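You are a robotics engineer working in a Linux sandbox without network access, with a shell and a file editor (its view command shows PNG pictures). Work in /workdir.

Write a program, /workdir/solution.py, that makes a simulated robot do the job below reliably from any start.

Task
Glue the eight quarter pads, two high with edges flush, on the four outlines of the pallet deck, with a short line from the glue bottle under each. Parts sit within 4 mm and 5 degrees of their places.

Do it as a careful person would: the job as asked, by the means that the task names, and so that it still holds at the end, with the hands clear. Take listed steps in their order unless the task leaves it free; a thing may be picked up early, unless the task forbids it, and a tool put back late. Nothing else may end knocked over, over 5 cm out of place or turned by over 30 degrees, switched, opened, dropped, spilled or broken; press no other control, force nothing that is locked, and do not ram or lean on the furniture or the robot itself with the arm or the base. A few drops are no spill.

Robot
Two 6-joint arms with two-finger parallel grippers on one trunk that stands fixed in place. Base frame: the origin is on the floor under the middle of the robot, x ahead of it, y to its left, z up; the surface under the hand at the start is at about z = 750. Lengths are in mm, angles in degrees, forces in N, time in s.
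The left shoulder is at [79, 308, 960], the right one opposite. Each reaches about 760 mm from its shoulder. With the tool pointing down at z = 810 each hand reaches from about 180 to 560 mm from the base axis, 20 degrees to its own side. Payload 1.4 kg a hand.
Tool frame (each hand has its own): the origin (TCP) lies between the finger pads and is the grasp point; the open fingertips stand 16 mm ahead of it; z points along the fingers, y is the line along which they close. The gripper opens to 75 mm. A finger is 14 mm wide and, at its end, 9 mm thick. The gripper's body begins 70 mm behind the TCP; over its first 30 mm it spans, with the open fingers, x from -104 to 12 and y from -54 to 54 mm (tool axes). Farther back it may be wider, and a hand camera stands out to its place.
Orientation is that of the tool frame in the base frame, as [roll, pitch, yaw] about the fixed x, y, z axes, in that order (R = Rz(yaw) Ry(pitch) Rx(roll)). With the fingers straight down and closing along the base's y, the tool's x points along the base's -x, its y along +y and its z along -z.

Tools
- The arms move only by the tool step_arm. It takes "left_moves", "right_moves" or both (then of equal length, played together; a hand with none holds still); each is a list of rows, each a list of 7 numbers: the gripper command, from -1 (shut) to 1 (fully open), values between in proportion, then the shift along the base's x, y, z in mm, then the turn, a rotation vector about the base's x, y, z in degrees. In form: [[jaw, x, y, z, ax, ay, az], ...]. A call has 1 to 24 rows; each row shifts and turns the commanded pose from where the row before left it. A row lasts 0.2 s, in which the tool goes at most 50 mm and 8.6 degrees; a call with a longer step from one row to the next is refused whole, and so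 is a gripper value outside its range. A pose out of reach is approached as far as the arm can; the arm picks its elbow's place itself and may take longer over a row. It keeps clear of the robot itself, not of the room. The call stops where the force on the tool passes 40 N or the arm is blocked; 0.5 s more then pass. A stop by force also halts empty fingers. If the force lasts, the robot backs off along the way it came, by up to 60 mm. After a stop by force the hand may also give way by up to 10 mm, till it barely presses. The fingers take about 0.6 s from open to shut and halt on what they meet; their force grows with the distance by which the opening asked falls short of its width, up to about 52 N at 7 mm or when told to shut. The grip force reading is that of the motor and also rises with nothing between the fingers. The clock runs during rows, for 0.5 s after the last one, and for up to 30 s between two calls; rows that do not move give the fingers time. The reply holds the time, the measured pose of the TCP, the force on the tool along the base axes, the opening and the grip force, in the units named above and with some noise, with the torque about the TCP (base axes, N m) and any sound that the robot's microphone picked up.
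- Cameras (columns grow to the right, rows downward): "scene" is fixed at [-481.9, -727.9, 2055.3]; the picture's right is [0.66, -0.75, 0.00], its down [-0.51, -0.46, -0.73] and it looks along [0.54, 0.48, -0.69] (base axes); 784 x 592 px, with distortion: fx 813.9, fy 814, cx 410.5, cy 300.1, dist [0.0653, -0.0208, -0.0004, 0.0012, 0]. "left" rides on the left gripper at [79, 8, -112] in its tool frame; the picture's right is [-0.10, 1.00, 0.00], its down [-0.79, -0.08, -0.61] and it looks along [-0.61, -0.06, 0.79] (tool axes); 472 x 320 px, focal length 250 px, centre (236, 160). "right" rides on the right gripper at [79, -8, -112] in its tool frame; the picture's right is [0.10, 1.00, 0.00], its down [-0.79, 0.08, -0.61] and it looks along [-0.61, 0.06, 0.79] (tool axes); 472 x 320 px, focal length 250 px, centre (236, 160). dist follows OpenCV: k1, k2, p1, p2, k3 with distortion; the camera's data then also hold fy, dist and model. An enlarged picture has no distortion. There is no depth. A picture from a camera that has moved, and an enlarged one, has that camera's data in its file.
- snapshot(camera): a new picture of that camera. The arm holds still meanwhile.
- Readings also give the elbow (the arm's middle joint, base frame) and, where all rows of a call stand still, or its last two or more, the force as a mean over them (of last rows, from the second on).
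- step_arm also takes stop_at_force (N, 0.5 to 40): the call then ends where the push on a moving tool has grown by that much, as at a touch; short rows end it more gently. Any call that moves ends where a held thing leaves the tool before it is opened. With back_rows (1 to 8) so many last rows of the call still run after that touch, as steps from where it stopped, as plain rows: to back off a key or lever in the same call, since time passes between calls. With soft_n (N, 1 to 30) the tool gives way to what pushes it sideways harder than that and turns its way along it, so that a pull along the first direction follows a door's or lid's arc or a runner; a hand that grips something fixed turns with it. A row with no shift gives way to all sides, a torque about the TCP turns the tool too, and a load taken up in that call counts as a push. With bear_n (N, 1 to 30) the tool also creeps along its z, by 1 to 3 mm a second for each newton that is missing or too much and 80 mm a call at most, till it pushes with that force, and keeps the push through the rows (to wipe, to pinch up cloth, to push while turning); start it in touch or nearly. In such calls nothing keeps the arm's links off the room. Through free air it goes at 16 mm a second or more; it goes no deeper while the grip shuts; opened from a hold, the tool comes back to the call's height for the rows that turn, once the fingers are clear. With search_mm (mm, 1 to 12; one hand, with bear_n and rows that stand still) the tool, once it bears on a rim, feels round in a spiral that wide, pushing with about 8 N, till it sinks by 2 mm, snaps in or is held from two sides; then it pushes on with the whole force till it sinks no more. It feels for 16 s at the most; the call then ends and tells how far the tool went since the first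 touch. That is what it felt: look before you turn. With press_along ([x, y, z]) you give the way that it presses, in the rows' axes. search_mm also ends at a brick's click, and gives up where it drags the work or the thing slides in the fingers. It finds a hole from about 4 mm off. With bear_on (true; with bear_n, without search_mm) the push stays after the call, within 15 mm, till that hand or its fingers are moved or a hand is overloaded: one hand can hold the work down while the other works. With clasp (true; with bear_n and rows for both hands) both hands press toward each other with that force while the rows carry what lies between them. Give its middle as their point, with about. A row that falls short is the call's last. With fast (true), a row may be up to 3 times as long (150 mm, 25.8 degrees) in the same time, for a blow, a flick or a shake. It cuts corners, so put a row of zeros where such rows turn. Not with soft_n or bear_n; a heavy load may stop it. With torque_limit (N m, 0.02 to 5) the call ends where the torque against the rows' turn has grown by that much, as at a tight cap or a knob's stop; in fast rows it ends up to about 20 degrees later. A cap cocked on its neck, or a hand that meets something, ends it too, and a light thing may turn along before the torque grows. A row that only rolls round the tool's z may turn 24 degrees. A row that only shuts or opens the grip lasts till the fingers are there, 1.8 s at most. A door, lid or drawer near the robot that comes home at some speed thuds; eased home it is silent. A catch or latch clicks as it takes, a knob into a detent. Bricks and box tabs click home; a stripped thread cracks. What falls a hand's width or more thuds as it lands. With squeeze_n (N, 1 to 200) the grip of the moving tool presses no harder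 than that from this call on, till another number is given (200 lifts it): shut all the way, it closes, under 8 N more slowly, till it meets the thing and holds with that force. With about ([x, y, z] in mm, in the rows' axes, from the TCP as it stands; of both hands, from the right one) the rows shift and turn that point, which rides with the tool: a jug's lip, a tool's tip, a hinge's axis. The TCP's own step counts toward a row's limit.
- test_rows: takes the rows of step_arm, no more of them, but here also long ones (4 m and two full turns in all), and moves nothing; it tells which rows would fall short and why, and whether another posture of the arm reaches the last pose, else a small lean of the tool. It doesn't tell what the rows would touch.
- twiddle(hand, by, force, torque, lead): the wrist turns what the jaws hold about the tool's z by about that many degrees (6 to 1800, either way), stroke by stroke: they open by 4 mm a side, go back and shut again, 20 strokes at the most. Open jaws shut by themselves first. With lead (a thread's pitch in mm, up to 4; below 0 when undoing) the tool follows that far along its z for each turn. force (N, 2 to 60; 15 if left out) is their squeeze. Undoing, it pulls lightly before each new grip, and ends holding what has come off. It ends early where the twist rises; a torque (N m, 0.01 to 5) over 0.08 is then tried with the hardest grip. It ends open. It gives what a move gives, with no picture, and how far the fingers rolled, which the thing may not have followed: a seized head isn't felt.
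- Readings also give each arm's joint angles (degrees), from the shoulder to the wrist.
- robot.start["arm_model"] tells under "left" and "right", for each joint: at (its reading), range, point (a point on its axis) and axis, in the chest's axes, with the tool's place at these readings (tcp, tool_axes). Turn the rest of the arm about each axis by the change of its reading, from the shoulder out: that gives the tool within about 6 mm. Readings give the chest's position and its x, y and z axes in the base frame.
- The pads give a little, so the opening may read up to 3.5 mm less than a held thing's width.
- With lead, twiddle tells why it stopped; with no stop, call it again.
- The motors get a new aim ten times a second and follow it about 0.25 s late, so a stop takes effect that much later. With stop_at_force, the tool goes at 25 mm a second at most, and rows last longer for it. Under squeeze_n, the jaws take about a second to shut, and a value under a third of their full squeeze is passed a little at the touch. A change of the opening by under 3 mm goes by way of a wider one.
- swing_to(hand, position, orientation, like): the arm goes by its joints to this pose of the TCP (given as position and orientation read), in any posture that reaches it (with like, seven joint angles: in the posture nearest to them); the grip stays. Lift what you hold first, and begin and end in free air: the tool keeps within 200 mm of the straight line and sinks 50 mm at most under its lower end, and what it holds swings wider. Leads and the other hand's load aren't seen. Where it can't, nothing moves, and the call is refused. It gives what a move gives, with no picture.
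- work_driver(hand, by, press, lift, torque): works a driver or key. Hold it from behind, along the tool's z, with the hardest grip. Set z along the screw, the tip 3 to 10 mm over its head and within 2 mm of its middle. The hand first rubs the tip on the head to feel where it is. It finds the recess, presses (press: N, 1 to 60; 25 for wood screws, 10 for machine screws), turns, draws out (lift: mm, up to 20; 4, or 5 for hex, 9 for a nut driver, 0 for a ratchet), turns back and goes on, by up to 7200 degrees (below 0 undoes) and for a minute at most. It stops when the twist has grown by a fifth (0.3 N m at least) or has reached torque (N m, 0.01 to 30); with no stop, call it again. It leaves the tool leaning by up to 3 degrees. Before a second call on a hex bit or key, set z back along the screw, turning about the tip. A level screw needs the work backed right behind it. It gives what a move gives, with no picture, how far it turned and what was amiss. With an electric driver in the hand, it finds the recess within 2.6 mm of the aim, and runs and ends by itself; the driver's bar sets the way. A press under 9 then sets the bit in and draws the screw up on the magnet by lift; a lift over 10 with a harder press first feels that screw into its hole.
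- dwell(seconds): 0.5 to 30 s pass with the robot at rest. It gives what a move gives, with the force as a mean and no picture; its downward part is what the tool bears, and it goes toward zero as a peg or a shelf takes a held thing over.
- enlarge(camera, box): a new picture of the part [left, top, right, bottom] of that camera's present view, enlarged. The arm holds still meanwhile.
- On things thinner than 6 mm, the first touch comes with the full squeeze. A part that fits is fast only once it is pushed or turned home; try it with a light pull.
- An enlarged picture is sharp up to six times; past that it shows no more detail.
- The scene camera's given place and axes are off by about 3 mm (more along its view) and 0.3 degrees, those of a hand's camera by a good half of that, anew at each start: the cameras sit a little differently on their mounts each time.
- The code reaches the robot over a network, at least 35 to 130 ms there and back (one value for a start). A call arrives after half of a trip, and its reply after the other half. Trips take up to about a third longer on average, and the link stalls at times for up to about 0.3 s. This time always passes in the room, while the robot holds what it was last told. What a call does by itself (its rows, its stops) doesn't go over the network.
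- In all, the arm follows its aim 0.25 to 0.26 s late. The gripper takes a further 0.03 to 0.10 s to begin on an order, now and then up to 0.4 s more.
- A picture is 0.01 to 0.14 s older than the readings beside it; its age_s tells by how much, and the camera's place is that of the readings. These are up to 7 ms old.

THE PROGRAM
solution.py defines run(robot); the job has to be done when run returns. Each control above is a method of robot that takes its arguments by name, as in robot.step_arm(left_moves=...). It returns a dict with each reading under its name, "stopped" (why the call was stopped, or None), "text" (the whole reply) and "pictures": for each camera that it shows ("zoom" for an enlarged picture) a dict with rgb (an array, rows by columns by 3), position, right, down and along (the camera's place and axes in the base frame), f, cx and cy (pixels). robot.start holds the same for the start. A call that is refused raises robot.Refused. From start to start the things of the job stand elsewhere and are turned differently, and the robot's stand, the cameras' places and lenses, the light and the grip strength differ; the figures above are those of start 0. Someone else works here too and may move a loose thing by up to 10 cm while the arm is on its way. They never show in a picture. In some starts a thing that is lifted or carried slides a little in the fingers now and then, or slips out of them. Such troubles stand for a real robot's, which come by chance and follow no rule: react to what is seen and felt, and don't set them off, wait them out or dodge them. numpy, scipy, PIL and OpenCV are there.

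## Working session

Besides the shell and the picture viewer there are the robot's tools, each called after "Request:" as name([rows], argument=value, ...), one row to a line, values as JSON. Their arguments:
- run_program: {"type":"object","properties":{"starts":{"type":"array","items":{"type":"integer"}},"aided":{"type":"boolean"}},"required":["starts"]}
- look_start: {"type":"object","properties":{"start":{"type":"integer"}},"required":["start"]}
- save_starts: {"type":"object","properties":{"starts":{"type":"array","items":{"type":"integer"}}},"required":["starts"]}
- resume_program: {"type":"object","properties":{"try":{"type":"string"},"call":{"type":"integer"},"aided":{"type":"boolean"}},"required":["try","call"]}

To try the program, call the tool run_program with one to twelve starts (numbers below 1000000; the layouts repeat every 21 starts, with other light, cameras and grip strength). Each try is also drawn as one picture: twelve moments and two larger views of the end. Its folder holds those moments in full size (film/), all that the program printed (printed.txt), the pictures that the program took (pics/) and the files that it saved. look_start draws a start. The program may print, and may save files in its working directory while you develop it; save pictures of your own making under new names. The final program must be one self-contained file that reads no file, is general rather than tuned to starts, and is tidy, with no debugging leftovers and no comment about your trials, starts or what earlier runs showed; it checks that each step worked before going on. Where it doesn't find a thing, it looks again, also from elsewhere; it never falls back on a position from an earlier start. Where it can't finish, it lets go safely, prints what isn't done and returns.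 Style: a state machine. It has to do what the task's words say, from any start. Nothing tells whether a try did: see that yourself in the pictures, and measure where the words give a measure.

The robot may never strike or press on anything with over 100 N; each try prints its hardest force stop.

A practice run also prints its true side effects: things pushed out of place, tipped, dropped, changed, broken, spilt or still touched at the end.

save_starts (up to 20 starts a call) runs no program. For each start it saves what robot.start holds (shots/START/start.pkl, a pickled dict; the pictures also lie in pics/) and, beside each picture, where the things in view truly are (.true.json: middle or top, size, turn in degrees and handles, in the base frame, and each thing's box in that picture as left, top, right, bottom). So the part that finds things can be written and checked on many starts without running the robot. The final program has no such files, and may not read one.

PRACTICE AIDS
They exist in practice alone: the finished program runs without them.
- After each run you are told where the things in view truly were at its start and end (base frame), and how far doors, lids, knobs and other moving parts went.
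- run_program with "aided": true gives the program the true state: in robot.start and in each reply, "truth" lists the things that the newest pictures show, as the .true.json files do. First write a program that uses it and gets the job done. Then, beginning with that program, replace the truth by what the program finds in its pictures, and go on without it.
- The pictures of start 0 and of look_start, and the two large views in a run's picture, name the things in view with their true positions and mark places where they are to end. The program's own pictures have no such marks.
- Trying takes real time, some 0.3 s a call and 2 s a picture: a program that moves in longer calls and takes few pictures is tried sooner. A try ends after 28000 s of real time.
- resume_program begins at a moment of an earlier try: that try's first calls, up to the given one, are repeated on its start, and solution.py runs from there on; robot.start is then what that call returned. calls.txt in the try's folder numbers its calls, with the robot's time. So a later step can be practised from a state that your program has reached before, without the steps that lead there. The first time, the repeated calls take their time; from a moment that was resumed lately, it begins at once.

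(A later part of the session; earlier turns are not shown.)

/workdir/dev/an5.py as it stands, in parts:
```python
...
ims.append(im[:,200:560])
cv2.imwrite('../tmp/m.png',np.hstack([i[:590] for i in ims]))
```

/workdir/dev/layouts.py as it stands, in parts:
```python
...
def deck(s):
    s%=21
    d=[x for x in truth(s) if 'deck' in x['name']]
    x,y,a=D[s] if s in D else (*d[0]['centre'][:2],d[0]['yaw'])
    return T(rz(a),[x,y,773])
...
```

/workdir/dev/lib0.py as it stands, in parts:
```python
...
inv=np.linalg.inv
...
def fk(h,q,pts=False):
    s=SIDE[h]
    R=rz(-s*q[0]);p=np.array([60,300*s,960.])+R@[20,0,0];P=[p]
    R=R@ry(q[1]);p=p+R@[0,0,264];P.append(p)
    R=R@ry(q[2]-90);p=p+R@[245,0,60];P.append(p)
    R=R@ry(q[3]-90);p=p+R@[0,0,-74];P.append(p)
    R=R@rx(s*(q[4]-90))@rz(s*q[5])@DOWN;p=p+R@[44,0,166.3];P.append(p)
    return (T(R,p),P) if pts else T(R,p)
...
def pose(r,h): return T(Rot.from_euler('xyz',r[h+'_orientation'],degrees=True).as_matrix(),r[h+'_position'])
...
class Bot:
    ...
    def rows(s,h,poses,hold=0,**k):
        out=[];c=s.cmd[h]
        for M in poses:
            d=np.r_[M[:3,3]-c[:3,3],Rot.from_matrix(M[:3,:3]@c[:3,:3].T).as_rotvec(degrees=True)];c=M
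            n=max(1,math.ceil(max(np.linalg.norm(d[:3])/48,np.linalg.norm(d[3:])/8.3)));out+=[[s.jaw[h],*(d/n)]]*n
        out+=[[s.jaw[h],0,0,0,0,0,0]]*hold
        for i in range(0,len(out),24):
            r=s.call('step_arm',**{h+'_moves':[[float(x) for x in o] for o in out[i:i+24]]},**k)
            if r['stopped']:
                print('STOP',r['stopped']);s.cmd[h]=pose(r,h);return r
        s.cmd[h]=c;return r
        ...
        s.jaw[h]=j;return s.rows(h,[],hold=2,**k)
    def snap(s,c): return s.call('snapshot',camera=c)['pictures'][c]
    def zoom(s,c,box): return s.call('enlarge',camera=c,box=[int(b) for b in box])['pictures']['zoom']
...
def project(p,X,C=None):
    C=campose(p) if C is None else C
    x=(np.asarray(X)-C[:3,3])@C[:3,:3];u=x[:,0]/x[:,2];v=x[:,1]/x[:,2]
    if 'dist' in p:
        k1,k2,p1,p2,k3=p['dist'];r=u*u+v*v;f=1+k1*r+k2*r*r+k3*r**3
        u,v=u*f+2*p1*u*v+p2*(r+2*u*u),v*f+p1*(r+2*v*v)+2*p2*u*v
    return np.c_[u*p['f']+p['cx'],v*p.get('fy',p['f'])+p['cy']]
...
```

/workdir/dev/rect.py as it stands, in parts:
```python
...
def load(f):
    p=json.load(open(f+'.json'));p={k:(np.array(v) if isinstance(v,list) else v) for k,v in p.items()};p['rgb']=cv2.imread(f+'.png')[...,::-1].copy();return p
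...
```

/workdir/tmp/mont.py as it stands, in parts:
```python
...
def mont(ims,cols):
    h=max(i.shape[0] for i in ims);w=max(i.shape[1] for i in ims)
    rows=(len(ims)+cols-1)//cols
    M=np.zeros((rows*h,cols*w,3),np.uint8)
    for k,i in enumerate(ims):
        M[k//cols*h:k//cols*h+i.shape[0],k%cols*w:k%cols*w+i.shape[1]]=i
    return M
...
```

View /workdir/tmp/m.png

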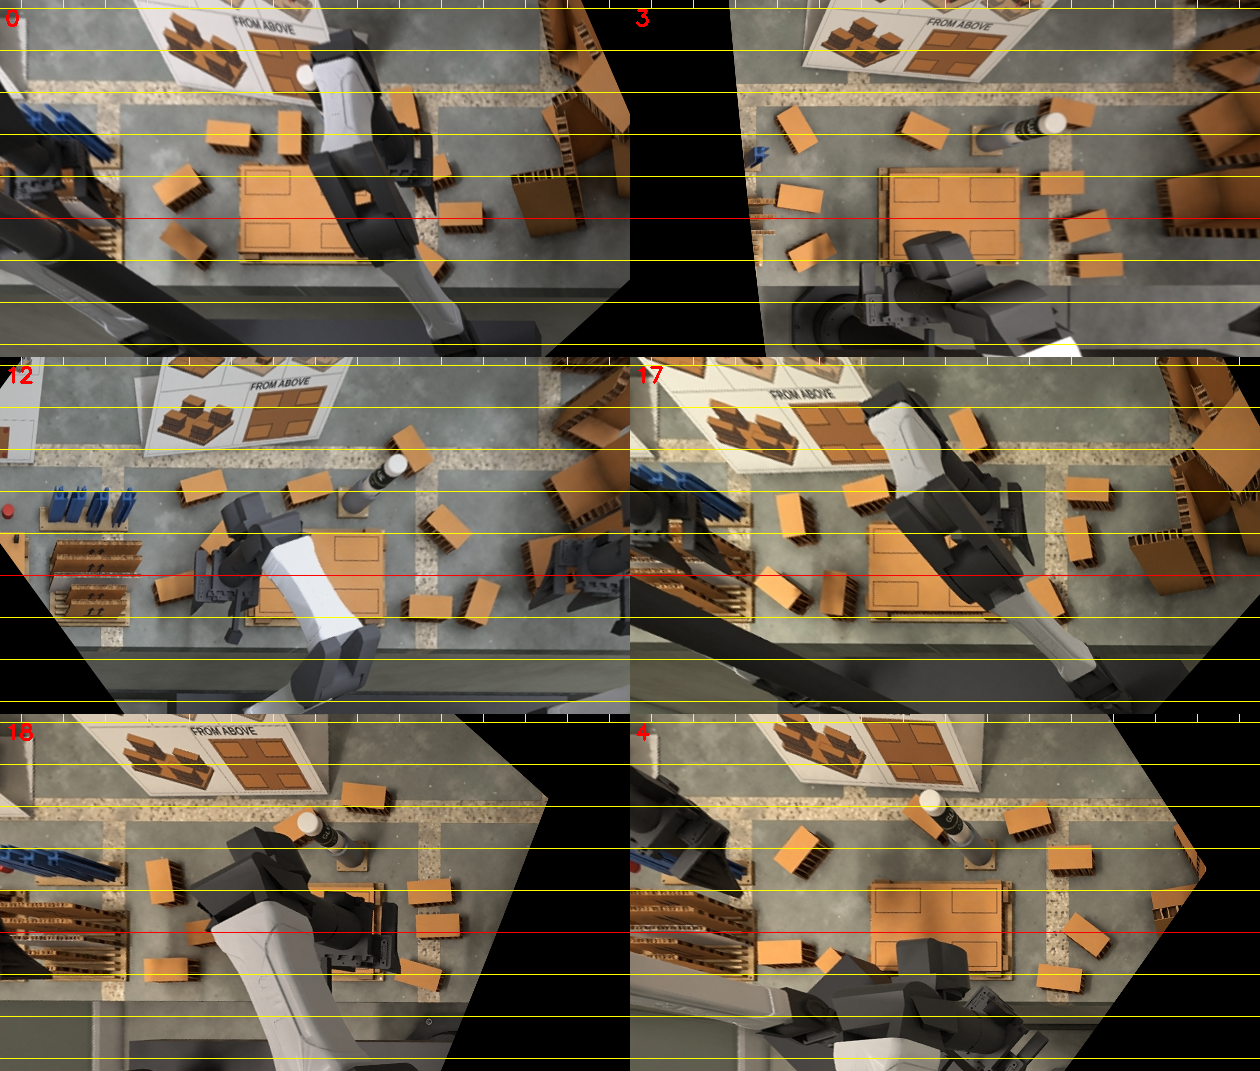

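```bash
cd /workdir; head -c 1200 runs/012_start1/calls.txt; ls runs/012_start1; cd dev; python3 - <<'P'
from lib0 import *
import cv2,sys; sys.path.insert(0,'../tmp'); from mont import mont
ims=[]
for run,idx in (('009',None),('012',None)):
    L=pickle.load(open(f'../runs/{run}_start1/log.pkl','rb'))
    ps=[(i,r['pictures'][k['camera']]) for i,(n,k,r) in enumerate(L) if n=='snapshot' and k['camera']!='scene']
    print(run,[i for i,p in ps])
    for i,p in ps[:3]:
        im=p['rgb'][...,::-1].copy();cv2.putText(im,f'{run} {i}',(3,12),0,.4,(0,255,255));ims.append(im)
print({k:v for k,v in p.items() if k!='rgb'})
print([r['text'] for n,k,r in L if n=='step_arm'][5])
cv2.imwrite('../tmp/m.png',mont(ims,3))
P
```

```text
1 1.9 s step_arm
2 3.5 s step_arm
3 3.6 s snapshot
4 5.0 s step_arm
5 6.0 s step_arm
6 6.1 s snapshot
7 10.1 s step_arm
8 10.2 s snapshot
9 11.6 s step_arm
10 11.7 s snapshot
11 14.9 s step_arm
12 16.9 s step_arm
13 18.5 s step_arm
14 18.6 s snapshot
15 20.4 s step_arm
16 21.4 s step_arm
17 21.5 s snapshot
18 24.7 s step_arm
19 24.8 s snapshot
20 26.2 s step_arm
21 26.3 s snapshot
22 28.1 s step_arm
23 29.8 s step_arm
24 32.1 s step_arm
25 33.5 s step_arm
26 33.6 s snapshot
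27 36.0 s step_arm
28 36.1 s snapshot
29 36.2 s snapshot
30 38.2 s step_arm
31 39.8 s step_arm
32 41.4 s step_arm
33 44.1 s step_arm
34 45.7 s step_arm
35 45.8 s snapshot
36 45.9 s snapshot
37 47.9 s step_arm
38 49.5 s step_arm
39 51.0 s step_arm
40 53.5 s step_arm
41 55.1 s step_arm
42 55.3 s snapshot
43 55.4 s snapshot
44 58.4 s step_arm
45 60.0 s step_arm
46 61.4 s step_arm
47 64.0 s step_arm
48 65.7 s step_arm
49 65.8 s snapshot
50 65.9 s snapshot
51 67.9 s step_arm
52 69.5 s step_arm
53 70.9 s step_arm
54 73.5 s step_arm
55 75.1 s step_arm
56 75.2 s snapshot
57 75.3 s snapshot
58 77.1 s step_arm
59 79.7 s step_arm
60 79.8 s snapshot
61 82.1 s step_arm
62 84.1 s step_arm
63 85.0 s step_arm
64 87.1 s step_armcalls.txt
film
film.png
log.pkl
pics
printed.txt
solution.py
009 [3, 6, 8, 14, 17, 19, 26, 28, 35, 42, 49, 56, 60, 67]
012 [8, 31, 47, 65, 74, 83]
{'position': array([362.9, 284.9, 976.5]), 'right': array([ 0.99, -0.1 , -0.  ]), 'down': array([-0.08, -0.79,  0.61]), 'along': array([-0.06, -0.61, -0.79]), 'f': 249.8, 'cx': 236.0, 'cy': 160.0, 'age_s': 0.036}
time_s: 100.3
left_position: [299.4, 408.2, 872.3]
left_orientation: [179.9, 0.1, 95.0]
left_force: [1.1, -1.5, -2.7]
left_moment: [0.01, -0.02, 0.05]
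left_gripper_width: 52.4
left_grip_force: 21.0
left_joint angles: [-14.9, 1.1, 0.0, 128.8, 50.0, 89.9, -99.9]
left_elbow: [82.1, 304.6, 1224.1]
right_position: [252.1, -398.2, 1000.4]
right_orientation: [179.8, 0.0, 159.8]
right_force: [0.6, 0.0, -0.1]
right_moment: [0.01, -0.01, -0.04]
right_gripper_width: 75.1
right_grip_force: 0.1
right_joint angles: [-26.1, -2.6, 0.0, 102.6, 80.1, 89.8, -5.8]
right_elbow: [68.1, -304.2, 1225.0]
left joints allow a turn about the tool's z of: [10.0, -230.0]
chest position: [-0.0, 0.1, 960.0]
chest axes: [[1.0, 0.0, 0.0], [0.0, 1.0, 0.0], [0.0, 0.0, 1.0]]
```

View /workdir/tmp/m.png

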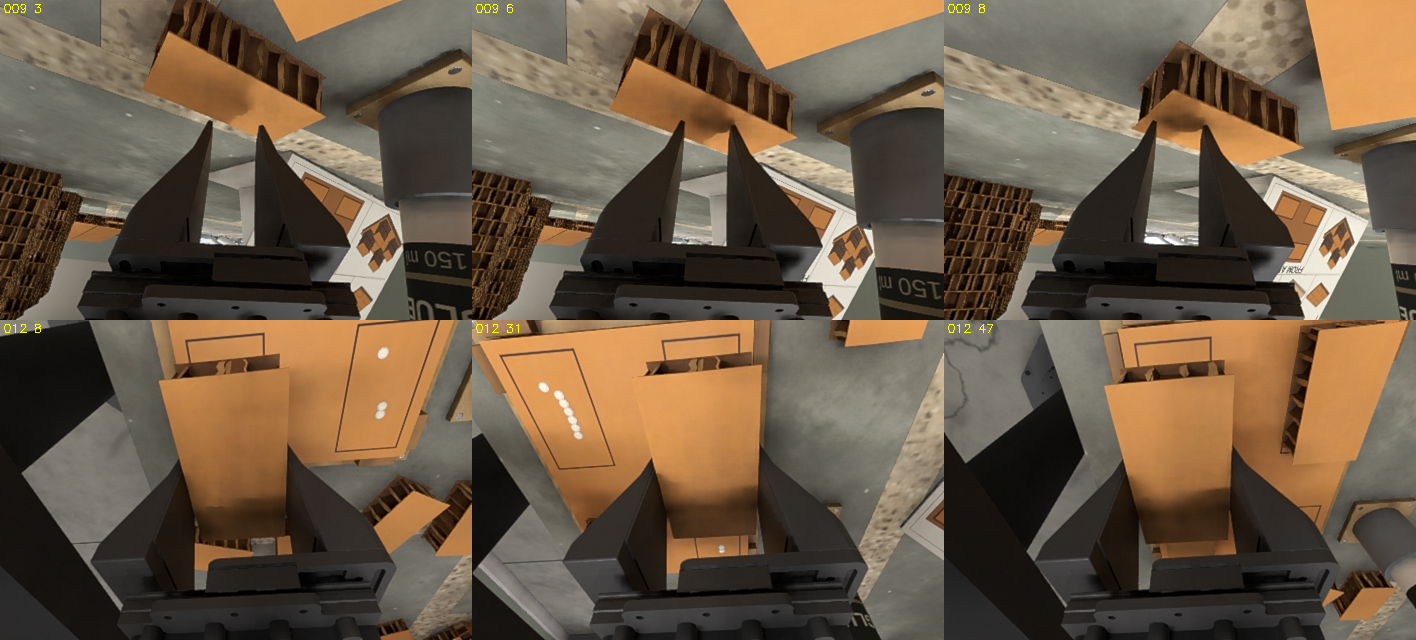

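```bash
cd /workdir/dev; python3 - <<'P'
from lib0 import *
import cv2,sys; sys.path.insert(0,'../tmp'); from mont import mont
ims=[]
def hulls(w):
    out=[]
    for s in(-1,1):
        out.append([(x,s*(w/2+y),z) for z,xs,ys in((16,(-7,5),(0,4)),(-15,(-25,8),(0,9)),(-70,(-80,12),(0,32))) for x in xs for y in ys])
    out.append([(x,y,z) for x in(-104,12) for y in(-54,54) for z in(-70,-100)])
    return out
for run,st,idx in (('009',1,(14,17,26,35)),('005',14,None)):
    L=pickle.load(open(f'../runs/{run}_start{st}/log.pkl','rb'))
    if idx is None: idx=[i for i,(n,k,r) in enumerate(L) if n=='snapshot' and k['camera']=='left'][2:12:5]
    for i in idx:
        p=L[i][2]['pictures']['left'];r=[x[2] for x in L[:i] if 'time_s' in x[2]][-1]
        im=p['rgb'][...,::-1].copy();cv2.putText(im,f'{run} {i}',(3,12),0,.4,(0,255,255));ims.append(im)
        M=pose(r,'left')
        for hh in hulls(r['left_gripper_width']):
            u=project(p,np.array(hh)@M[:3,:3].T+M[:3,3]);cv2.polylines(im,[cv2.convexHull(u.astype(np.int32))],True,(0,255,0))
cv2.imwrite('../tmp/m.png',mont(ims,3))
P
```

```text
(no output)
```

View /workdir/tmp/m.png

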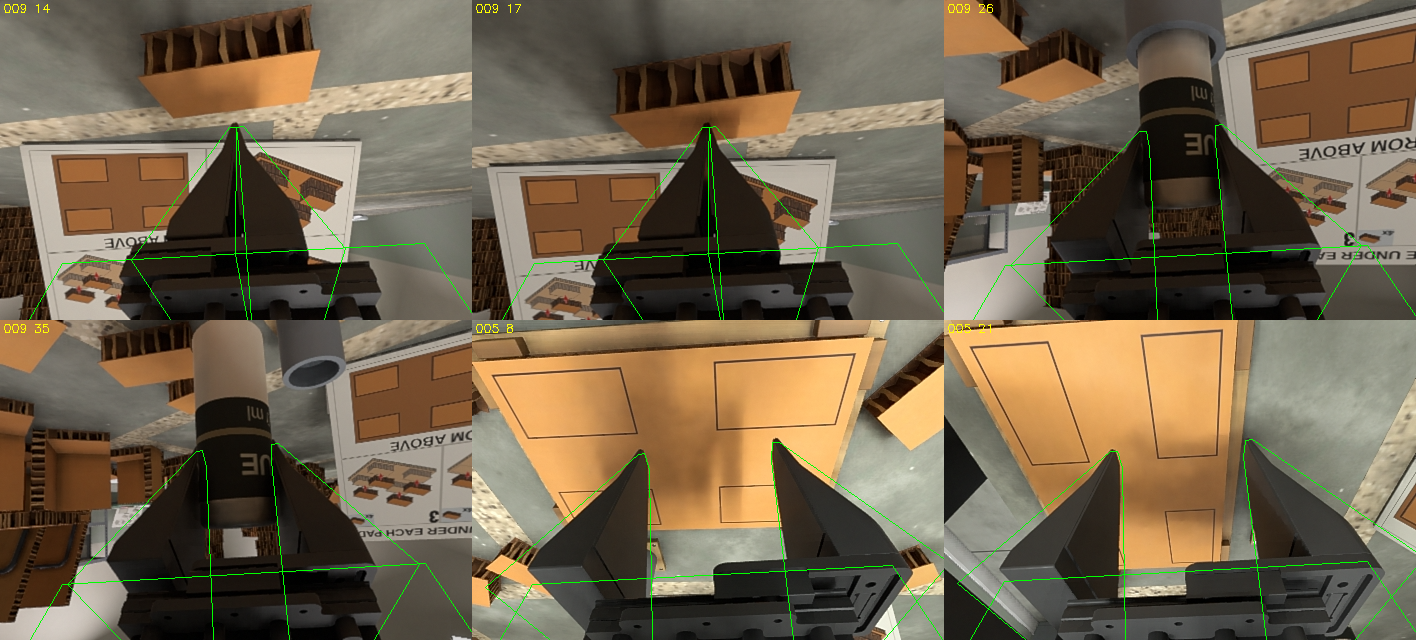

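```bash
mkdir -p /workdir/src; cd /workdir/src; cat > 10_base.py <<'P'
"""Glue eight quarter pads, two high and flush, on the four outlines of the pallet deck.

The job is a state machine (class Job, at the end). Lengths are in mm and angles in degrees.
Poses are 4 x 4 matrices in the base frame; most helpers also take stacks of them.
"""
from collections import namedtuple
from dataclasses import dataclass
from itertools import product

import cv2
import numpy as np
from numpy.linalg import inv, norm
from scipy.ndimage import map_coordinates
from scipy.optimize import least_squares, linear_sum_assignment
from scipy.spatial.transform import Rotation

# ------------------------------------------------------------------------------------ the things

TABLE = 750.0
PAD = np.array([50.0, 26.5, 15.0])          # half sizes; a pad's frame lies in its middle
DECK = np.array([150.0, 100.0, 7.5])        # half sizes; the deck's frame lies on its top
DECK_TOP = 773.0
OUTLINES = [(x, y) for y in (61.5, -61.5) for x in (-88.0, 88.0)]
OUTLINE = (51.5, 28.0)                      # half sizes, to the middle of the printed line
BOTTLE_RADIUS = 21.0                        # the bottle's frame lies at its tip, which points down
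BOTTLE_LENGTH = 142.0
LABEL = (70.0, 120.0)                       # the black band, measured from the tip
HOLDER_FLOOR, HOLDER_RIM = 768.0, 818.0
BENCH = ((-425.0, 470.0), (-150.0, 380.0))  # the free work top round the deck, in the deck's frame


class Trouble(Exception):
    """A step didn't work as it should."""


# -------------------------------------------------------------------------------------- geometry

X, Y, Z = 0, 1, 2


def shift(x=0.0, y=0.0, z=0.0):
    offset = np.stack(np.broadcast_arrays(x, y, z), -1)
    pose = np.tile(np.eye(4), offset.shape[:-1] + (1, 1))
    pose[..., :3, 3] = offset
    return pose


def turn(axis, degrees):
    angle = np.radians(degrees)
    pose = np.tile(np.eye(4), np.shape(angle) + (1, 1))
    i, j = (axis + 1) % 3, (axis + 2) % 3
    pose[..., i, i] = pose[..., j, j] = np.cos(angle)
    pose[..., j, i], pose[..., i, j] = np.sin(angle), -np.sin(angle)
    return pose


def twist(step):
    """The pose for a shift and a rotation vector (six numbers)."""
    step = np.asarray(step, float)
    pose = shift(*step[..., :3].T)
    pose[..., :3, :3] = Rotation.from_rotvec(step[..., 3:], degrees=True).as_matrix()
    return pose


def untwist(pose):
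    rotation = Rotation.from_matrix(pose[..., :3, :3]).as_rotvec(degrees=True)
    return np.concatenate([pose[..., :3, 3], rotation], -1)


def step_between(a, b):
    """The shift and the turn, along the base axes, that lead from one pose to another."""
    step = untwist(b @ inv(a))
    step[..., :3] = b[..., :3, 3] - a[..., :3, 3]
    return step


def apply(pose, points):
    return np.asarray(points) @ np.swapaxes(pose[..., :3, :3], -1, -2) + pose[..., None, :3, 3]


def flat(x, y, z, yaw=0.0):
    return shift(x, y, z) @ turn(Z, yaw)


def heading(vector):
    return np.degrees(np.arctan2(vector[..., 1], vector[..., 0]))


def levelled(pose, z):
    return flat(pose[0, 3], pose[1, 3], z, heading(pose[:3, 0]))


def apart(a, b):
    """The distance between two poses as seen from above."""
    return norm(a[..., :2, 3] - b[..., :2, 3], axis=-1)


def raised(pose, by):
    return shift(z=by) @ pose


def combinations(*values):
    return np.array(list(product(*values)), float).T


def pointing(tilt, roll=0.0):
    """Fingers down, leaning towards +x by tilt and sideways by roll; the camera on the -x side."""
    return turn(Y, -np.asarray(tilt)) @ turn(X, roll) @ turn(Y, 180.0)


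# An upright solid in its own frame: a box of half sizes `half`, its sides rounded out by `radius`.
Solid = namedtuple("Solid", "pose half radius", defaults=(0.0,))


def block(frame, xs, ys, zs):
    low, high = np.array([xs, ys, zs], float).T
    return Solid(frame @ shift(*(low + high) / 2), (high - low) / 2)


def column(place, radius, bottom, top):
    middle = shift(place[0, 3], place[1, 3], (bottom + top) / 2)
    return Solid(middle, np.array([0.0, 0.0, (top - bottom) / 2]), radius)


def distance(points, solids):
    """The signed distance from each point to the nearest of the solids."""
    def outside(a, b):
        return np.hypot(np.maximum(a, 0), np.maximum(b, 0)) + np.minimum(np.maximum(a, b), 0)

    nearest = np.full(points.shape[:-1], np.inf)
    for pose, half, radius in solids:
        d = np.abs((points - pose[:3, 3]) @ pose[:3, :3]) - half
        nearest = np.minimum(nearest, outside(outside(d[..., 0], d[..., 1]) - radius, d[..., 2]))
    return nearest


def rim(half, spacing, gap=0.0):
    """Points along the sides of a rectangle at z = 0, and their outward normals."""
    points, normals = [], []
    for axis, sign in product((X, Y), (-1, 1)):
        length = half[1 - axis] - gap
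        for along in np.linspace(-length, length, int(2 * length / spacing) + 1):
            normals.append(sign * np.eye(3)[axis])
            points.append(normals[-1] * half[axis] + np.eye(3)[1 - axis] * along)
    return np.array(points), np.array(normals)


# ------------------------------------------------------------------------------------ kinematics

UPPER_ARM, FOREARM, FOREARM_BEND = 264.0, np.hypot(245, 60), np.degrees(np.arctan2(60, 245))
WRIST_TO_TCP = shift(44.0, 0.0, 166.3)
JOINT_RANGE = np.array([[-148, -88, FOREARM_BEND + 10, -88, 2, -118], [173, 118, 175, 88, 178, 118]])
JOINT_STIFFNESS = np.array([80, 80, 80, 10, 10, 10.0])      # N m per radian
JOINT_FRICTION = np.array([0.25, 0.75, 0.55, 0.35, 0.3, 0.35])   # as a lag in degrees
FINGERTIP = 16.0
SHELF = block(np.eye(4), (-80, 170), (-430, 430), (815, 875))    # the robot's own shoulder plate


def links(side, q):
    """The frames of shoulder, elbow, forearm's end, wrist and tool."""
    q = np.moveaxis(np.asarray(q), -1, 0)
    shoulder = flat(60.0, 300.0 * side, 960.0, -side * q[0]) @ shift(20.0)
    elbow = shoulder @ turn(Y, q[1]) @ shift(z=UPPER_ARM)
    forearm = elbow @ turn(Y, q[2] - 90) @ shift(245.0, 0.0, 60.0)
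    wrist = forearm @ turn(Y, q[3] - 90) @ shift(z=-74.0)
    hand = wrist @ turn(X, side * (q[4] - 90)) @ turn(Z, side * q[5]) @ turn(Y, 180.0)
    return shoulder, elbow, forearm, wrist, hand @ WRIST_TO_TCP


def forward(side, q):
    return links(side, q)[-1]


def inverse(side, pose):
    """The joint angles for a tool pose; out of reach, the arm is stretched towards it."""
    wrist = (pose @ inv(WRIST_TO_TCP))[..., :3, 3] - [60.0, 300.0 * side, 960.0]
    swing = heading(wrist)
    r = turn(Z, -swing) @ pose @ turn(Y, 180.0)
    pitch = np.arctan2(r[..., 0, 2], r[..., 2, 2])
    lean = -np.degrees(np.arcsin(np.clip(r[..., 1, 2], -1, 1)))
    spin = np.degrees(np.arctan2(r[..., 1, 0], r[..., 1, 1]))
    out = norm(wrist[..., :2], axis=-1) - 20 + 74 * np.sin(pitch)
    up = wrist[..., 2] + 74 * np.cos(pitch)
    span = np.hypot(out, up)

    def corner(a, b, opposite):
        return np.degrees(np.arccos(np.clip((a * a + b * b - opposite ** 2) / (2 * a * b), -1, 1)))

    shoulder = np.degrees(np.arctan2(out, up)) - corner(UPPER_ARM, span, FOREARM)
    elbow = 180 - corner(UPPER_ARM, FOREARM, span) + FOREARM_BEND
    nod = np.degrees(pitch) - shoulder - elbow + 180
    return np.stack([-side * swing, shoulder, elbow, nod, 90 + side * lean, side * spin], -1)


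def joint_margin(q):
    return np.minimum(q - JOINT_RANGE[0], JOINT_RANGE[1] - q).min(-1)


def weight_moments(side, q):
    """How hard the arm's own weight bears on each joint, in rough units."""
    frames = links(side, q)
    outward = frames[0][..., :3, 0]
    r = [(frame[..., :3, 3] * outward).sum(-1) / 100 for frame in frames]
    masses = [((r[0] + r[1]) / 2, 1.4), ((r[1] + r[2]) / 2, 1.0), (r[3], 0.8), ((r[3] + r[4]) / 2, 0.7)]
    moments = [sum((at - r[j]) * mass for at, mass in masses[j:]) for j in range(3)]
    sideways = 0.6 * (frames[4][..., :3, 2] * frames[0][..., :3, 1]).sum(-1)
    return np.stack([0 * sideways, *moments, sideways, 0 * sideways], -1)


def finger(sign, opening):
    """The corners of one finger's cross-sections, in the tool frame."""
    sections = ((FINGERTIP, -7, 7, 9), (0, -12, 7, 9), (-22, -32, 9, 13), (-46, -56, 11, 20), (-70, -80, 12, 27))
    return np.array([(x, sign * (opening / 2 + y), z)
                     for z, back, front, thick in sections for x in (back, front) for y in (0, thick)])


def arm_balls(side, q, opening, load=None):
    """Balls (centres and radii) that cover the arm, its hand and what that holds."""
    _, elbow, forearm, wrist, tool = links(side, q)
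    hand = [(*point, 1.5) for sign in (-1, 1) for point in finger(sign, opening)]
    hand += [(x, y, -87, 21) for x in (-88, -60, -32, -4) for y in (-45, -15, 15, 45)]
    hand += [(-44, 0, -128, 42), (-44, 0, -166, 42), (40, 0, -115, 16), (84, 0, -119, 29)]
    hand = np.array(hand, float) if load is None else np.vstack([hand, load])
    arm = [apply(wrist, [(55.0, 0, 0)]), apply(forearm, [(0, 0, 0), (-70, 0, 0), (-140, 0, 0)]), elbow[..., None, :3, 3]]
    return np.concatenate([apply(tool, hand[:, :3]), *arm], -2), np.r_[hand[:, 3], 44, 45, 40, 40, 50]


def clearance(side, q, opening, solids, load=None):
    centres, radii = arm_balls(side, q, opening, load)
    return (distance(centres, solids) - radii).min(-1)

P
cat > /workdir/dev/build.sh <<'P'
#!/bin/bash
# build.sh: job.py from the parts; build.sh X.py: solution.py = job + dev wrapper X; build.sh final: pure
cd /workdir; cat src/[0-9]*.py > dev/job.py
if [ "$1" = final ]; then cp dev/job.py solution.py
elif [ -n "$1" ]; then cat dev/job.py dev/logwrap.py dev/$1 > solution.py; fi
P
chmod +x /workdir/dev/build.sh; /workdir/dev/build.sh; cd /workdir/dev; python3 - <<'P'
import lib0,job,numpy as np,time
q=np.array([20,10,100,50,70,30.])
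for h,s in (('left',1),('right',-1)):
    M=job.forward(s,q);print(abs(M-lib0.fk(h,q)).max(),job.inverse(s,M))
Q=q+np.random.randn(200,6)*10
t=time.time();job.forward(1,q);print(time.time()-t)
t=time.time();print(abs(job.inverse(1,job.forward(1,Q))-Q).max(),time.time()-t)
t=time.time();job.clearance(1,Q,70,[job.SHELF]*18);print(time.time()-t)
P
```

```text
5.684341886080802e-14 [ 20.  10. 100.  50.  70.  30.]
5.684341886080802e-14 [ 20.  10. 100.  50.  70.  30.]
0.00018024444580078125
9.237055564881302e-14 0.002039670944213867
0.019963979721069336
```

```bash
cd /workdir/src; cat > 20_vision.py <<'P'

# ---------------------------------------------------------------------------------------- vision

# Points on the edges of a model, with the way along each edge, the way out, and what it looks like.
Edges = namedtuple("Edges", "points along outward respond")
Fit = namedtuple("Fit", "pose shown found information")


def camera_pose(picture):
    pose = shift(*picture["position"])
    pose[:3, :3] = np.array([picture["right"], picture["down"], picture["along"]]).T
    return pose


def corners(solid):
    return apply(solid.pose, combinations(*[(-1, 1)] * 3).T * (solid.half + [solid.radius, solid.radius, 0]))


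class View:
    """A picture, the pose of its camera, and the part of it that the robot's own hand leaves free."""

    def __init__(self, picture, camera, hand_parts=()):
        self.rgb = np.asarray(picture["rgb"], np.float32)
        self.camera, self.eye = camera, camera[:3, 3]
        self.focal = np.array([picture["f"], picture.get("fy", picture["f"])])
        self.centre = np.array([picture["cx"], picture["cy"]]) - 0.5
        self.dist = picture.get("dist", np.zeros(5))
        self.frame = np.zeros(self.rgb.shape[:2], np.uint8)
        self.frame[3:-3, 3:-3] = 1
        self.free = self.without(hand_parts, self.frame)

    def pixels(self, points):
        local = (points - self.eye) @ self.camera[:3, :3]
        ray = np.clip(local[..., :2] / np.maximum(local[..., 2:], 1.0), -3, 3)
        u, v = ray[..., 0], ray[..., 1]
        k1, k2, p1, p2, k3 = self.dist
        r = np.minimum(u * u + v * v, 0.6)
        gain = 1 + r * (k1 + r * (k2 + r * k3))
        bent = np.stack([u * gain + 2 * p1 * u * v + p2 * (r + 2 * u * u),
                         v * gain + 2 * p2 * u * v + p1 * (r + 2 * v * v)], -1)
        return bent * self.focal + self.centre

    def without(self, shapes, mask=None):
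        """The free part of the picture, less these convex shapes (each a set of points)."""
        mask = (self.free if mask is None else mask).copy()
        for shape in shapes:
            if ((shape - self.eye) @ self.camera[:3, 2]).max() > 0:
                outline = cv2.convexHull(np.round(self.pixels(shape)).astype(np.int32))
                cv2.fillConvexPoly(mask, outline, 0)
                cv2.polylines(mask, [outline], True, 0, 5)
        return mask

    def sample(self, image, pixels):
        grid = pixels.reshape(-1, pixels.shape[-2], 2).astype(np.float32)
        return cv2.remap(image, grid, None, cv2.INTER_LINEAR).reshape(pixels.shape[:-1] + image.shape[2:])

    def shows(self, points, mask=None):
        return self.sample(self.free if mask is None else mask, self.pixels(points)) > 0

    def cardboard(self):
        """From -1 to 1 for each pixel: how much it looks like a lit cardboard top."""
        rgb = cv2.GaussianBlur(self.rgb, (0, 0), 0.8)
        amount = orange(rgb)
        tinted = amount > 0.35 * rgb[..., 0] + 5
        bright = np.percentile(amount[tinted], 92) if tinted.any() else 255.0
        return (np.clip((amount / bright - 0.35) * 5, 0, 1) * tinted * 2 - 1).astype(np.float32)


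def orange(rgb):
    return rgb[..., 0] - rgb[..., 2]


# Each of the next three rates every place along colour profiles that cross an edge outwards
# (two samples a pixel); zero means "not here".

def printed_line(profiles):
    level = np.log(profiles[..., 0] + 5)
    dip = np.minimum(level[:, :-12], level[:, 12:]) - level[:, 6:-6]
    tinted = orange(profiles) > 0.3 * profiles[..., 0] + 5
    return dip * (dip > 0.03) * tinted[:, :-12] * tinted[:, 12:]


def cardboard_edge(profiles):
    amount = orange(profiles)
    inside = amount[:, 3:-9]
    drop = inside - amount[:, 9:-3]
    sharp = (drop > 0.13 * inside + 3) & (amount[:, :-12] > 0.55 * amount.max(1, keepdims=True))
    sharp &= amount[:, :-12] > 0.3 * profiles[:, :-12, 0] + 5
    passed = np.cumsum((np.cumsum(sharp, 1) > 0) & ~sharp, 1) > 0
    return drop * (sharp & ~passed)


def label_edge(profiles):
    level = profiles.mean(-1)
    rise = level[:, 9:-3] - level[:, 3:-9]
    return rise * (rise > 0.2 * level[:, 3:-9] + 4) / (level[:, :-12] + 30)


def measure(view, pose, edges, reach):
    """For the edges found within `reach` pixels: how far off they lie, and how a twist moves them."""
    at = view.pixels(apply(pose, edges.points))
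    along = view.pixels(apply(pose, edges.points + 0.1 * edges.along)) - at
    along /= norm(along, axis=1, keepdims=True) + 1e-9
    across = along[:, ::-1] * [1, -1]
    out = view.pixels(apply(pose, edges.points + 0.1 * edges.outward)) - at
    across *= np.sign((across * out).sum(1, keepdims=True))
    steps = np.arange(-reach - 3, reach + 3.1, 0.5)
    grid = at[:, None] + steps[:, None] * across[:, None]
    profiles = sum(view.sample(view.rgb, grid + k * along[:, None]) for k in (-1.5, 0, 1.5)) / 3
    response = edges.respond(cv2.GaussianBlur(profiles, (7, 1), 1.2))
    steps = steps[6:-6]
    peak = (response * np.exp(-0.5 * (steps / reach) ** 2)).argmax(1)
    near = response * (np.abs(np.arange(len(steps)) - peak[:, None]) <= 4)
    weight = np.maximum(near - 0.5 * near.max(1, keepdims=True), 0)
    found = (weight.sum(1) > 0) & (peak > 0) & (peak < len(steps) - 1)
    offset = (weight * steps).sum(1) / (weight.sum(1) + 1e-9)
    moved = view.pixels(apply(pose @ twist(np.eye(6) * 0.01), edges.points))
    slope = ((moved - at) * across).sum(-1).T / 0.01
    return offset[found], slope[found]


def track(view, pose, model, spread, reaches=(8, 5, 3, 2.5)):
    """Fit a model to the picture. `model(pose)` lists its edges in view; `spread` is the doubt
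    about the given pose, for the shift along and the turn about its own axes."""
    prior = np.diag(1 / (np.asarray(spread, float) + 1e-4) ** 2)
    state = np.zeros(6)
    for reach in reaches:
        now = pose @ twist(state)
        groups = [edges for edges in model(now) if len(edges.points)]
        if not groups:
            return Fit(pose, 0, 0, prior)
        offset, slope = (np.concatenate(part) for part in zip(*[measure(view, now, e, reach) for e in groups]))
        step, scale = np.zeros(6), float(reach)
        for _ in range(6):
            weight = 1 / (1 + ((offset - slope @ step) / scale) ** 2) ** 2
            information = slope.T @ (slope * weight[:, None]) + prior
            step = np.linalg.solve(information, slope.T @ (offset * weight) - prior @ state)
            scale = max(0.7 * scale, reach / 3)
        state += step
    found = int((np.abs(offset - slope @ step) < 1.0).sum())
    return Fit(pose @ twist(state), sum(len(edges.points) for edges in groups), found, information)


def flat_edges(view, pose, points, normals, respond, mask):
    keep = view.shows(apply(pose, points), mask)
    return Edges(points[keep], np.cross([0, 0, 1.0], normals[keep]), normals[keep], respond)


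def outline_edges(view, frame, place, mask=None):
    """The printed outline round `place`, which is given in `frame`."""
    points, normals = rim(OUTLINE, 4.0, 3.0)
    return flat_edges(view, frame, apply(place, points), normals @ place[:3, :3].T, printed_line, mask)


def top_edges(view, frame, pad=np.eye(4), mask=None):
    """The edges of the top of a pad, whose pose is given in `frame`."""
    points, normals = rim(PAD, 4.0, 3.0)
    return flat_edges(view, frame, apply(pad @ shift(z=PAD[Z]), points), normals @ pad[:3, :3].T, cardboard_edge, mask)


def rectangles(view, evidence, z, half, cell, least):
    """Level rectangles at height z that the evidence (an image, -1 to 1) fills, best first."""
    xs, ys = np.arange(-100, 950, cell), np.arange(-650, 950, cell)
    points = np.stack(np.broadcast_arrays(xs, ys[:, None], z), -1)
    steep = view.eye[Z] - z > 0.25 * norm(points - view.eye, axis=-1)
    plan = view.sample(evidence, view.pixels(points)) * steep
    border = 3.5 * cell
    size = int((norm(half[:2]) + 1.5 * border) / cell)
    u, v = np.meshgrid(*[np.arange(-size, size + 1) * cell] * 2)
    angles = np.arange(0, 180, 7.5)
    scores = []
    for angle in np.radians(angles):
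        beyond = np.maximum(np.abs(u * np.cos(angle) + v * np.sin(angle)) - half[X],
                            np.abs(v * np.cos(angle) - u * np.sin(angle)) - half[Y])
        inside, round_it = beyond < 0, (beyond > 0.5 * cell) & (beyond < border)
        scores.append(cv2.filter2D(plan, -1, (inside / inside.sum() - 0.6 * round_it / round_it.sum()).astype(np.float32)))
    best, which = np.max(scores, 0), np.argmax(scores, 0)
    found = []
    while best.max() > least and len(found) < 14:
        row, col = np.unravel_index(best.argmax(), best.shape)
        found.append(flat(xs[col], ys[row], z, angles[which[row, col]]))
        best[norm(points - points[row, col], axis=-1) < 1.7 * half[Y]] = -1
    return found


def fit_deck(view, guess):
    """The bare deck near a rough guess, by its four outlines; None if they aren't there."""
    def model(pose):
        return [outline_edges(view, pose, shift(x, y)) for x, y in OUTLINES]

    starts = [guess @ shift(x, y) for x, y in ((0, 0), (12, 0), (-12, 0), (0, 12), (0, -12))]
    fits = [track(view, start, model, (30, 30, 20, 4, 4, 6), (12, 12, 8, 5, 3, 2.5)) for start in starts]
    fit = max(fits, key=lambda fit: fit.found)
    return fit if fit.found > max(130, 0.7 * fit.shown) else None


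def deck_candidates(view):
    found = rectangles(view, view.cardboard() * view.free, DECK_TOP, DECK + 8, 6.0, 0.35)[:3]
    return [pose if pose[:2, 1] @ pose[:2, 3] > 0 else pose @ turn(Z, 180.0) for pose in found]

P
cat > 30_arm.py <<'P'

# ------------------------------------------------------------------------------------------ arms

OPEN = 75.0
Load = namedtuple("Load", "balls weight middle")     # in the tool frame


def paced(side, path, speed):
    """Joint angles along a path, one set for each row: `speed` mm a row, eased at both ends."""
    poses = forward(side, path)
    steps = step_between(poses[:-1], poses[1:])
    cost = np.maximum(norm(steps[:, :3], axis=1) / speed, norm(steps[:, 3:], axis=1) / min(7.5, speed / 3))
    gone = np.r_[0, np.cumsum(cost + 1e-9)]
    rows = np.arange(int(gone[-1]) + (3 if gone[-1] > 1 else 2))
    shares = np.cumsum(np.minimum(1, np.minimum((rows + 1) / 1.8, (len(rows) - rows) / 2.8)))
    return np.stack([np.interp(shares / shares[-1] * gone[-1], gone, joint) for joint in path.T], -1)


class Arm:
    """One arm. Poses given to it and by it are true ones, as far as it is calibrated."""

    # The doubt about: joint zeros, the joints' sag under the arm's weight, the camera's mount.
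    DOUBT = np.r_[[1.2] * 6, 0.01, 0.1, 0.1, 0.5, 0.5, 0.01, [2.0] * 3, [0.2] * 3]

    def __init__(self, robot, hand):
        self.robot, self.hand = robot, hand
        self.side = 1 if hand == "left" else -1
        self.base = shift(60.0, 300.0 * self.side)
        self.reply = robot.start
        self.aim = self.read_pose()
        self.mount = inv(self.aim) @ camera_pose(robot.start["pictures"][hand])
        self.errors = np.zeros(len(self.DOUBT))
        self.lag = np.array([-JOINT_FRICTION, JOINT_FRICTION])   # for joints that go down, and up
        self.rising = np.zeros(6, int)
        self.jaw = OPEN
        self.load = None

    # -- readings

    def read_pose(self):
        pose = shift(*self.reply[f"{self.hand}_position"])
        pose[:3, :3] = Rotation.from_euler("xyz", self.reply[f"{self.hand}_orientation"], degrees=True).as_matrix()
        return pose

    def deviation(self, q, errors):
        return errors[:6] + errors[6:12] * weight_moments(self.side, q)

    def camera_at(self, reading, errors):
        return forward(self.side, reading + self.deviation(reading, errors)) @ self.mount @ twist(errors[12:])

    @property
    def q(self):
        reading = inverse(self.side, self.read_pose())
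        return reading + self.deviation(reading, self.errors)

    @property
    def pose(self):
        return forward(self.side, self.q)

    @property
    def opening(self):
        return self.reply[f"{self.hand}_gripper_width"]

    def look(self):
        picture = self.robot.snapshot(camera=self.hand)["pictures"][self.hand]
        reading = inverse(self.side, camera_pose(picture) @ inv(self.mount))
        tool = forward(self.side, reading + self.deviation(reading, self.errors))
        body = corners(block(np.eye(4), (-104, 12), (-54, 54), (-100, -70)))
        parts = [apply(tool, part) for part in (finger(-1, self.opening), finger(1, self.opening), body)]
        view = View(picture, self.camera_at(reading, self.errors), parts)
        view.reading, view.tool = reading, tool
        return view

    # -- motion

    def send(self, steps, **options):
        """Play the steps; long ones are split into rows."""
        rows = []
        for step in steps:
            parts = int(max(norm(step[:3]) / 49, norm(step[3:]) / 8.4)) + 1
            rows += [[2 * self.jaw / OPEN - 1, *(step / parts).tolist()]] * parts
        for first in range(0, len(rows), 24):
            try:
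                self.reply = self.robot.step_arm(**{f"{self.hand}_moves": rows[first:first + 24]}, **options)
            except self.robot.Refused as refusal:
                raise Trouble(f"a move was refused: {refusal}") from None
            if self.reply["stopped"] or "out of reach" in self.reply["text"]:
                self.aim = self.read_pose()
                raise Trouble(f"the {self.hand} arm stopped short: {self.reply['stopped'] or 'out of reach'}")
            for row in rows[first:first + 24]:
                turned = twist([0, 0, 0, *row[4:]]) @ self.aim
                turned[:3, 3] = self.aim[:3, 3] + row[1:4]
                self.aim = turned

    def give(self, q, force, point):
        """How far the joints give way when the hand exerts a force at a point of the tool frame."""
        places = apply(forward(self.side, q[:, None] + np.vstack([np.zeros(6), 0.01 * np.eye(6)])), [point])[:, :, 0]
        levers = (places[:, 1:] - places[:, :1]) / np.radians(0.01) / 1000
        return np.degrees(levers @ np.asarray(force, float) / JOINT_STIFFNESS)

    def follow(self, rows, push=None, at=(0, 0, 0), touching=False):
        """Go through these joint angles, with the aims led ahead by what friction and loads take."""
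        aims, last = rows - self.deviation(rows - self.errors[:6], self.errors), self.q
        for aim, q in zip(aims, rows):
            moves = np.abs(q - last) > 0.03
            self.rising = np.where(moves, q > last, self.rising)
            last = np.where(moves, q, last)
            aim += self.lag[self.rising, range(6)]
        if self.load:
            aims += self.give(rows, (0, 0, self.load.weight), self.load.middle)
        if push is not None:
            aims += self.give(rows, push, at)
        poses = np.concatenate([self.aim[None], forward(self.side, aims)])
        self.send(step_between(poses[:-1], poses[1:]))
        if not touching:
            self.lag[self.rising, range(6)] += np.clip(0.8 * (rows[-1] - self.q), -0.4, 0.4)
            bound = JOINT_FRICTION + 1.0
            self.lag = np.clip(self.lag, -bound, bound)

    def line(self, goal, speed=20.0, **contact):
        """Move the tool straight to a pose."""
        start = self.pose
        step = untwist(inv(start) @ goal)
        path = inverse(self.side, start @ twist(np.linspace(0, 1, 21)[:, None] * step))
        self.follow(paced(self.side, np.clip(path, *JOINT_RANGE), speed), **contact)

    def settle(self, goal, within=1.0):
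        """Creep up on a pose near by."""
        for _ in range(4):
            error = step_between(self.pose, goal)
            if norm(error[:3]) < within and norm(error[3:]) < within:
                return
            self.line(goal, 8.0)

    def travel(self, goal, solids, speed=45.0):
        """Go to a pose by the lowest way that clears the solids."""
        start, end = self.q, inverse(self.side, goal)
        u = np.linspace(0, 1, 61)
        across = start + np.clip((u[:, None] - 0.12) / 0.76, 0, 1) * (end - start)
        arch = np.clip(np.minimum(u, 1 - u) / 0.22, 0, 1)
        opening = max(self.jaw, self.opening)
        best = None
        for height in (0, 25, 50, 80, 120, 170, 230):
            path = np.clip(inverse(self.side, raised(forward(self.side, across), height * arch)), *JOINT_RANGE)
            room = clearance(self.side, path, opening, solids, self.load.balls if self.load else None)
            wanted = np.minimum(14, np.minimum(room[0] + 80 * u, room[-1] + 80 * (1 - u)) - 1)
            lack = (wanted - room).max()
            if best is None or lack < best[0] - 1:
                best = lack, path
            if lack <= 0:
                break
        if best[0] > 12:
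            raise Trouble(f"no free way for the {self.hand} arm")
        self.follow(paced(self.side, best[1], speed))

    def grip(self, opening, squeeze=25.0):
        self.jaw = opening
        self.send(np.zeros((2, 6)), squeeze_n=squeeze)

    def wait(self, seconds):
        self.reply = self.robot.dwell(seconds=float(np.clip(seconds, 0.5, 30)))

    def room(self, poses, opening, solids, load=None):
        """The joint angles for these poses and their clearance, which is negative out of reach."""
        q = inverse(self.side, poses)
        room = np.full(q.shape[:-1], -np.inf)
        within = joint_margin(q) > 3
        if within.any():
            room[within] = clearance(self.side, q[within], opening, solids, load)
        return q, room


def calibrate(arms, sightings, deck):
    """Fit the arms' errors and the deck's pose to sightings of the deck; returns that pose.
    A sighting is an arm, its joint readings, the deck's pose in the camera and its covariance."""
    size = len(Arm.DOUBT)
    floor = np.diag([0.8, 0.8, 0.6, 0.1, 0.1, 0.15]) ** 2

    def residuals(x):
        pose = deck @ flat(x[-3], x[-2], 0.0, x[-1])
        parts = [x[:-3] / np.tile(Arm.DOUBT, len(arms))]
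        for k, arm in enumerate(arms):
            own = [sighting[1:] for sighting in sightings if sighting[0] is arm]
            if own:
                readings, seen, doubt = (np.array(part) for part in zip(*own))
                error = untwist(inv(arm.camera_at(readings, x[k * size:(k + 1) * size]) @ seen) @ pose)
                parts.append(np.linalg.solve(np.linalg.cholesky(doubt + floor), error[..., None]).ravel())
        return np.concatenate(parts)

    x = least_squares(residuals, np.r_[np.ravel([arm.errors for arm in arms]), 0, 0, 0], loss="soft_l1", f_scale=2).x
    for k, arm in enumerate(arms):
        arm.errors = x[k * size:(k + 1) * size]
    return deck @ flat(x[-3], x[-2], 0.0, x[-1])

P
cat > /workdir/dev/logwrap.py <<'P'


import pickle as _pickle
np.set_printoptions(precision=2, suppress=True, linewidth=170)
class Logged:
    def __init__(s, robot):
        s.rb = robot; s.start = robot.start; s.Refused = robot.Refused; s.log = [('start', {}, robot.start)]
    def __getattr__(s, name):
        def call(**k):
            try: r = getattr(s.rb, name)(**k)
            except s.rb.Refused as e:
                s.log.append((name, k, {'refused': str(e)})); raise
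            s.log.append((name, k, r)); return r
        return call
    def save(s): _pickle.dump(s.log, open('log.pkl', 'wb'))
P
/workdir/dev/build.sh; cd /workdir/dev; cat > t_deck0.py <<'P'
import pickle,time,numpy as np,job,layouts
from job import *
np.set_printoptions(precision=1,suppress=True,linewidth=170)
for s in range(20):
    st=pickle.load(open(f'../shots/{s}/start.pkl','rb'));D=layouts.deck(s);out=[]
    for c in ('scene','left','right'):
        p=st['pictures'][c];v=View(p,camera_pose(p));t=time.time()
        cs=deck_candidates(v);o=[]
        for g in cs[:2]:
            f=fit_deck(v,g);e=untwist(inv(D)@g)
            o.append((int(e[0]),int(e[1]),int(e[5]),f and (f.found,f.shown)))
        out.append(o)
    print(s,out,round(time.time()-t,2))
P
python3 t_deck0.py
```

```text
0 [[(-10, 5, 0, None), (770, 299, 0, None)], [(-4, -43, -7, None)], [(32, -31, 0, None), (770, 461, -90, None)]] 0.66
1 [[(734, 229, -15, None), (-4, 13, 0, None)], [(-10, -11, 7, None)], [(-70, 43, -15, None), (734, 217, -120, None)]] 0.64
2 [[], [(-26, -17, 0, None)], [(-8, 43, -7, None), (784, 145, -135, None)]] 0.52
3 [[(-4, 11, 0, (215, 304)), (716, 143, -67, None)], [(14, -1, 7, None), (-634, 23, 105, None)], [(-82, 29, -22, None), (740, 131, -135, None)]] 0.48
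4 [[(4, 2, 0, None), (-118, 405, -30, None)], [(-16, -19, -7, (240, 304)), (620, 14, -135, None)], [(34, -2, 0, None)]] 0.34
5 [[(6, 1, 0, (304, 304)), (840, 307, -90, None)], [(-6, -23, 0, None)], [(36, -35, 0, None), (870, 505, -15, None)]] 0.46
6 [[], [(-8, -29, 0, None)], [(-14, 19, 0, (214, 242)), (790, 289, -127, None)]] 0.47
7 [[(-2, 1, 0, (248, 304)), (620, 124, -97, None)], [(5, 1, 0, (257, 258)), (-206, 391, 0, None)], []] 0.24
8 [[(10, -1, 0, (258, 304)), (-43, 479, 89, None)], [(-14, -37, 0, None), (-572, -24, -15, None)], [(3, -25, 0, None)]] 0.38
9 [[(9, -2, 0, (279, 304)), (195, -2, 0, None)], [(-7, -19, -7, None), (68, 871, -45, None)], [(26, -53, 0, None)]] 0.34
10 [[(0, -1, 0, (227, 304)), (720, 245, 0, None)], [(-12, -13, 7, None), (-876, 299, 89, None)], [(6, -25, 0, None)]] 0.46
11 [[(168, 31, 29, None), (720, 253, 0, None)], [(-18, 7, 7, None), (-576, 1, -15, None)], [(0, -5, 0, None), (642, 139, -135, None)]] 0.5
12 [[(714, 203, -30, None), (-6, -7, 0, None)], [(-18, -13, 0, None), (-618, -18, -15, None)], [(0, -19, 0, None), (684, 77, -135, None)]] 0.57
13 [[(626, 379, -45, None), (-292, 163, 67, None)], [(-10, -11, 0, None), (-255, 211, 75, None)], [(20, 19, -7, None), (758, 121, -45, None)]] 0.53
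14 [[(-6, -5, 0, (304, 304)), (714, 193, -22, None)], [(6, -5, 0, (252, 304)), (684, 307, 44, None)], [(29, -17, 0, None), (654, 96, 14, None)]] 0.47
15 [[(12, 529, 89, None), (822, 367, 29, None)], [(0, -41, 0, None)], [(-89, 499, -37, None), (30, -23, 0, None)]] 0.48
16 [[(658, 323, -30, None), (142, -13, -7, None)], [(-32, -25, 0, None), (-632, -6, 105, None)], [(-56, 5, -15, None), (130, -19, 0, None)]] 0.52
17 [[(-104, -11, -7, None), (694, 355, -67, None)], [(-2, -5, 7, None), (-151, 283, 89, None)], [(820, 523, -90, None), (34, -17, 0, None)]] 0.48
18 [[], [(2, -29, 0, None), (-574, -34, 0, None)], [(-4, -17, 0, (221, 255)), (770, 463, -90, None)]] 0.47
19 [[(8, 1, 0, None), (-21, 403, 67, None)], [(-28, -5, 0, (198, 245)), (-616, -4, 67, None)], [(14, -11, 0, None), (-255, 373, -7, None)]] 0.47
```

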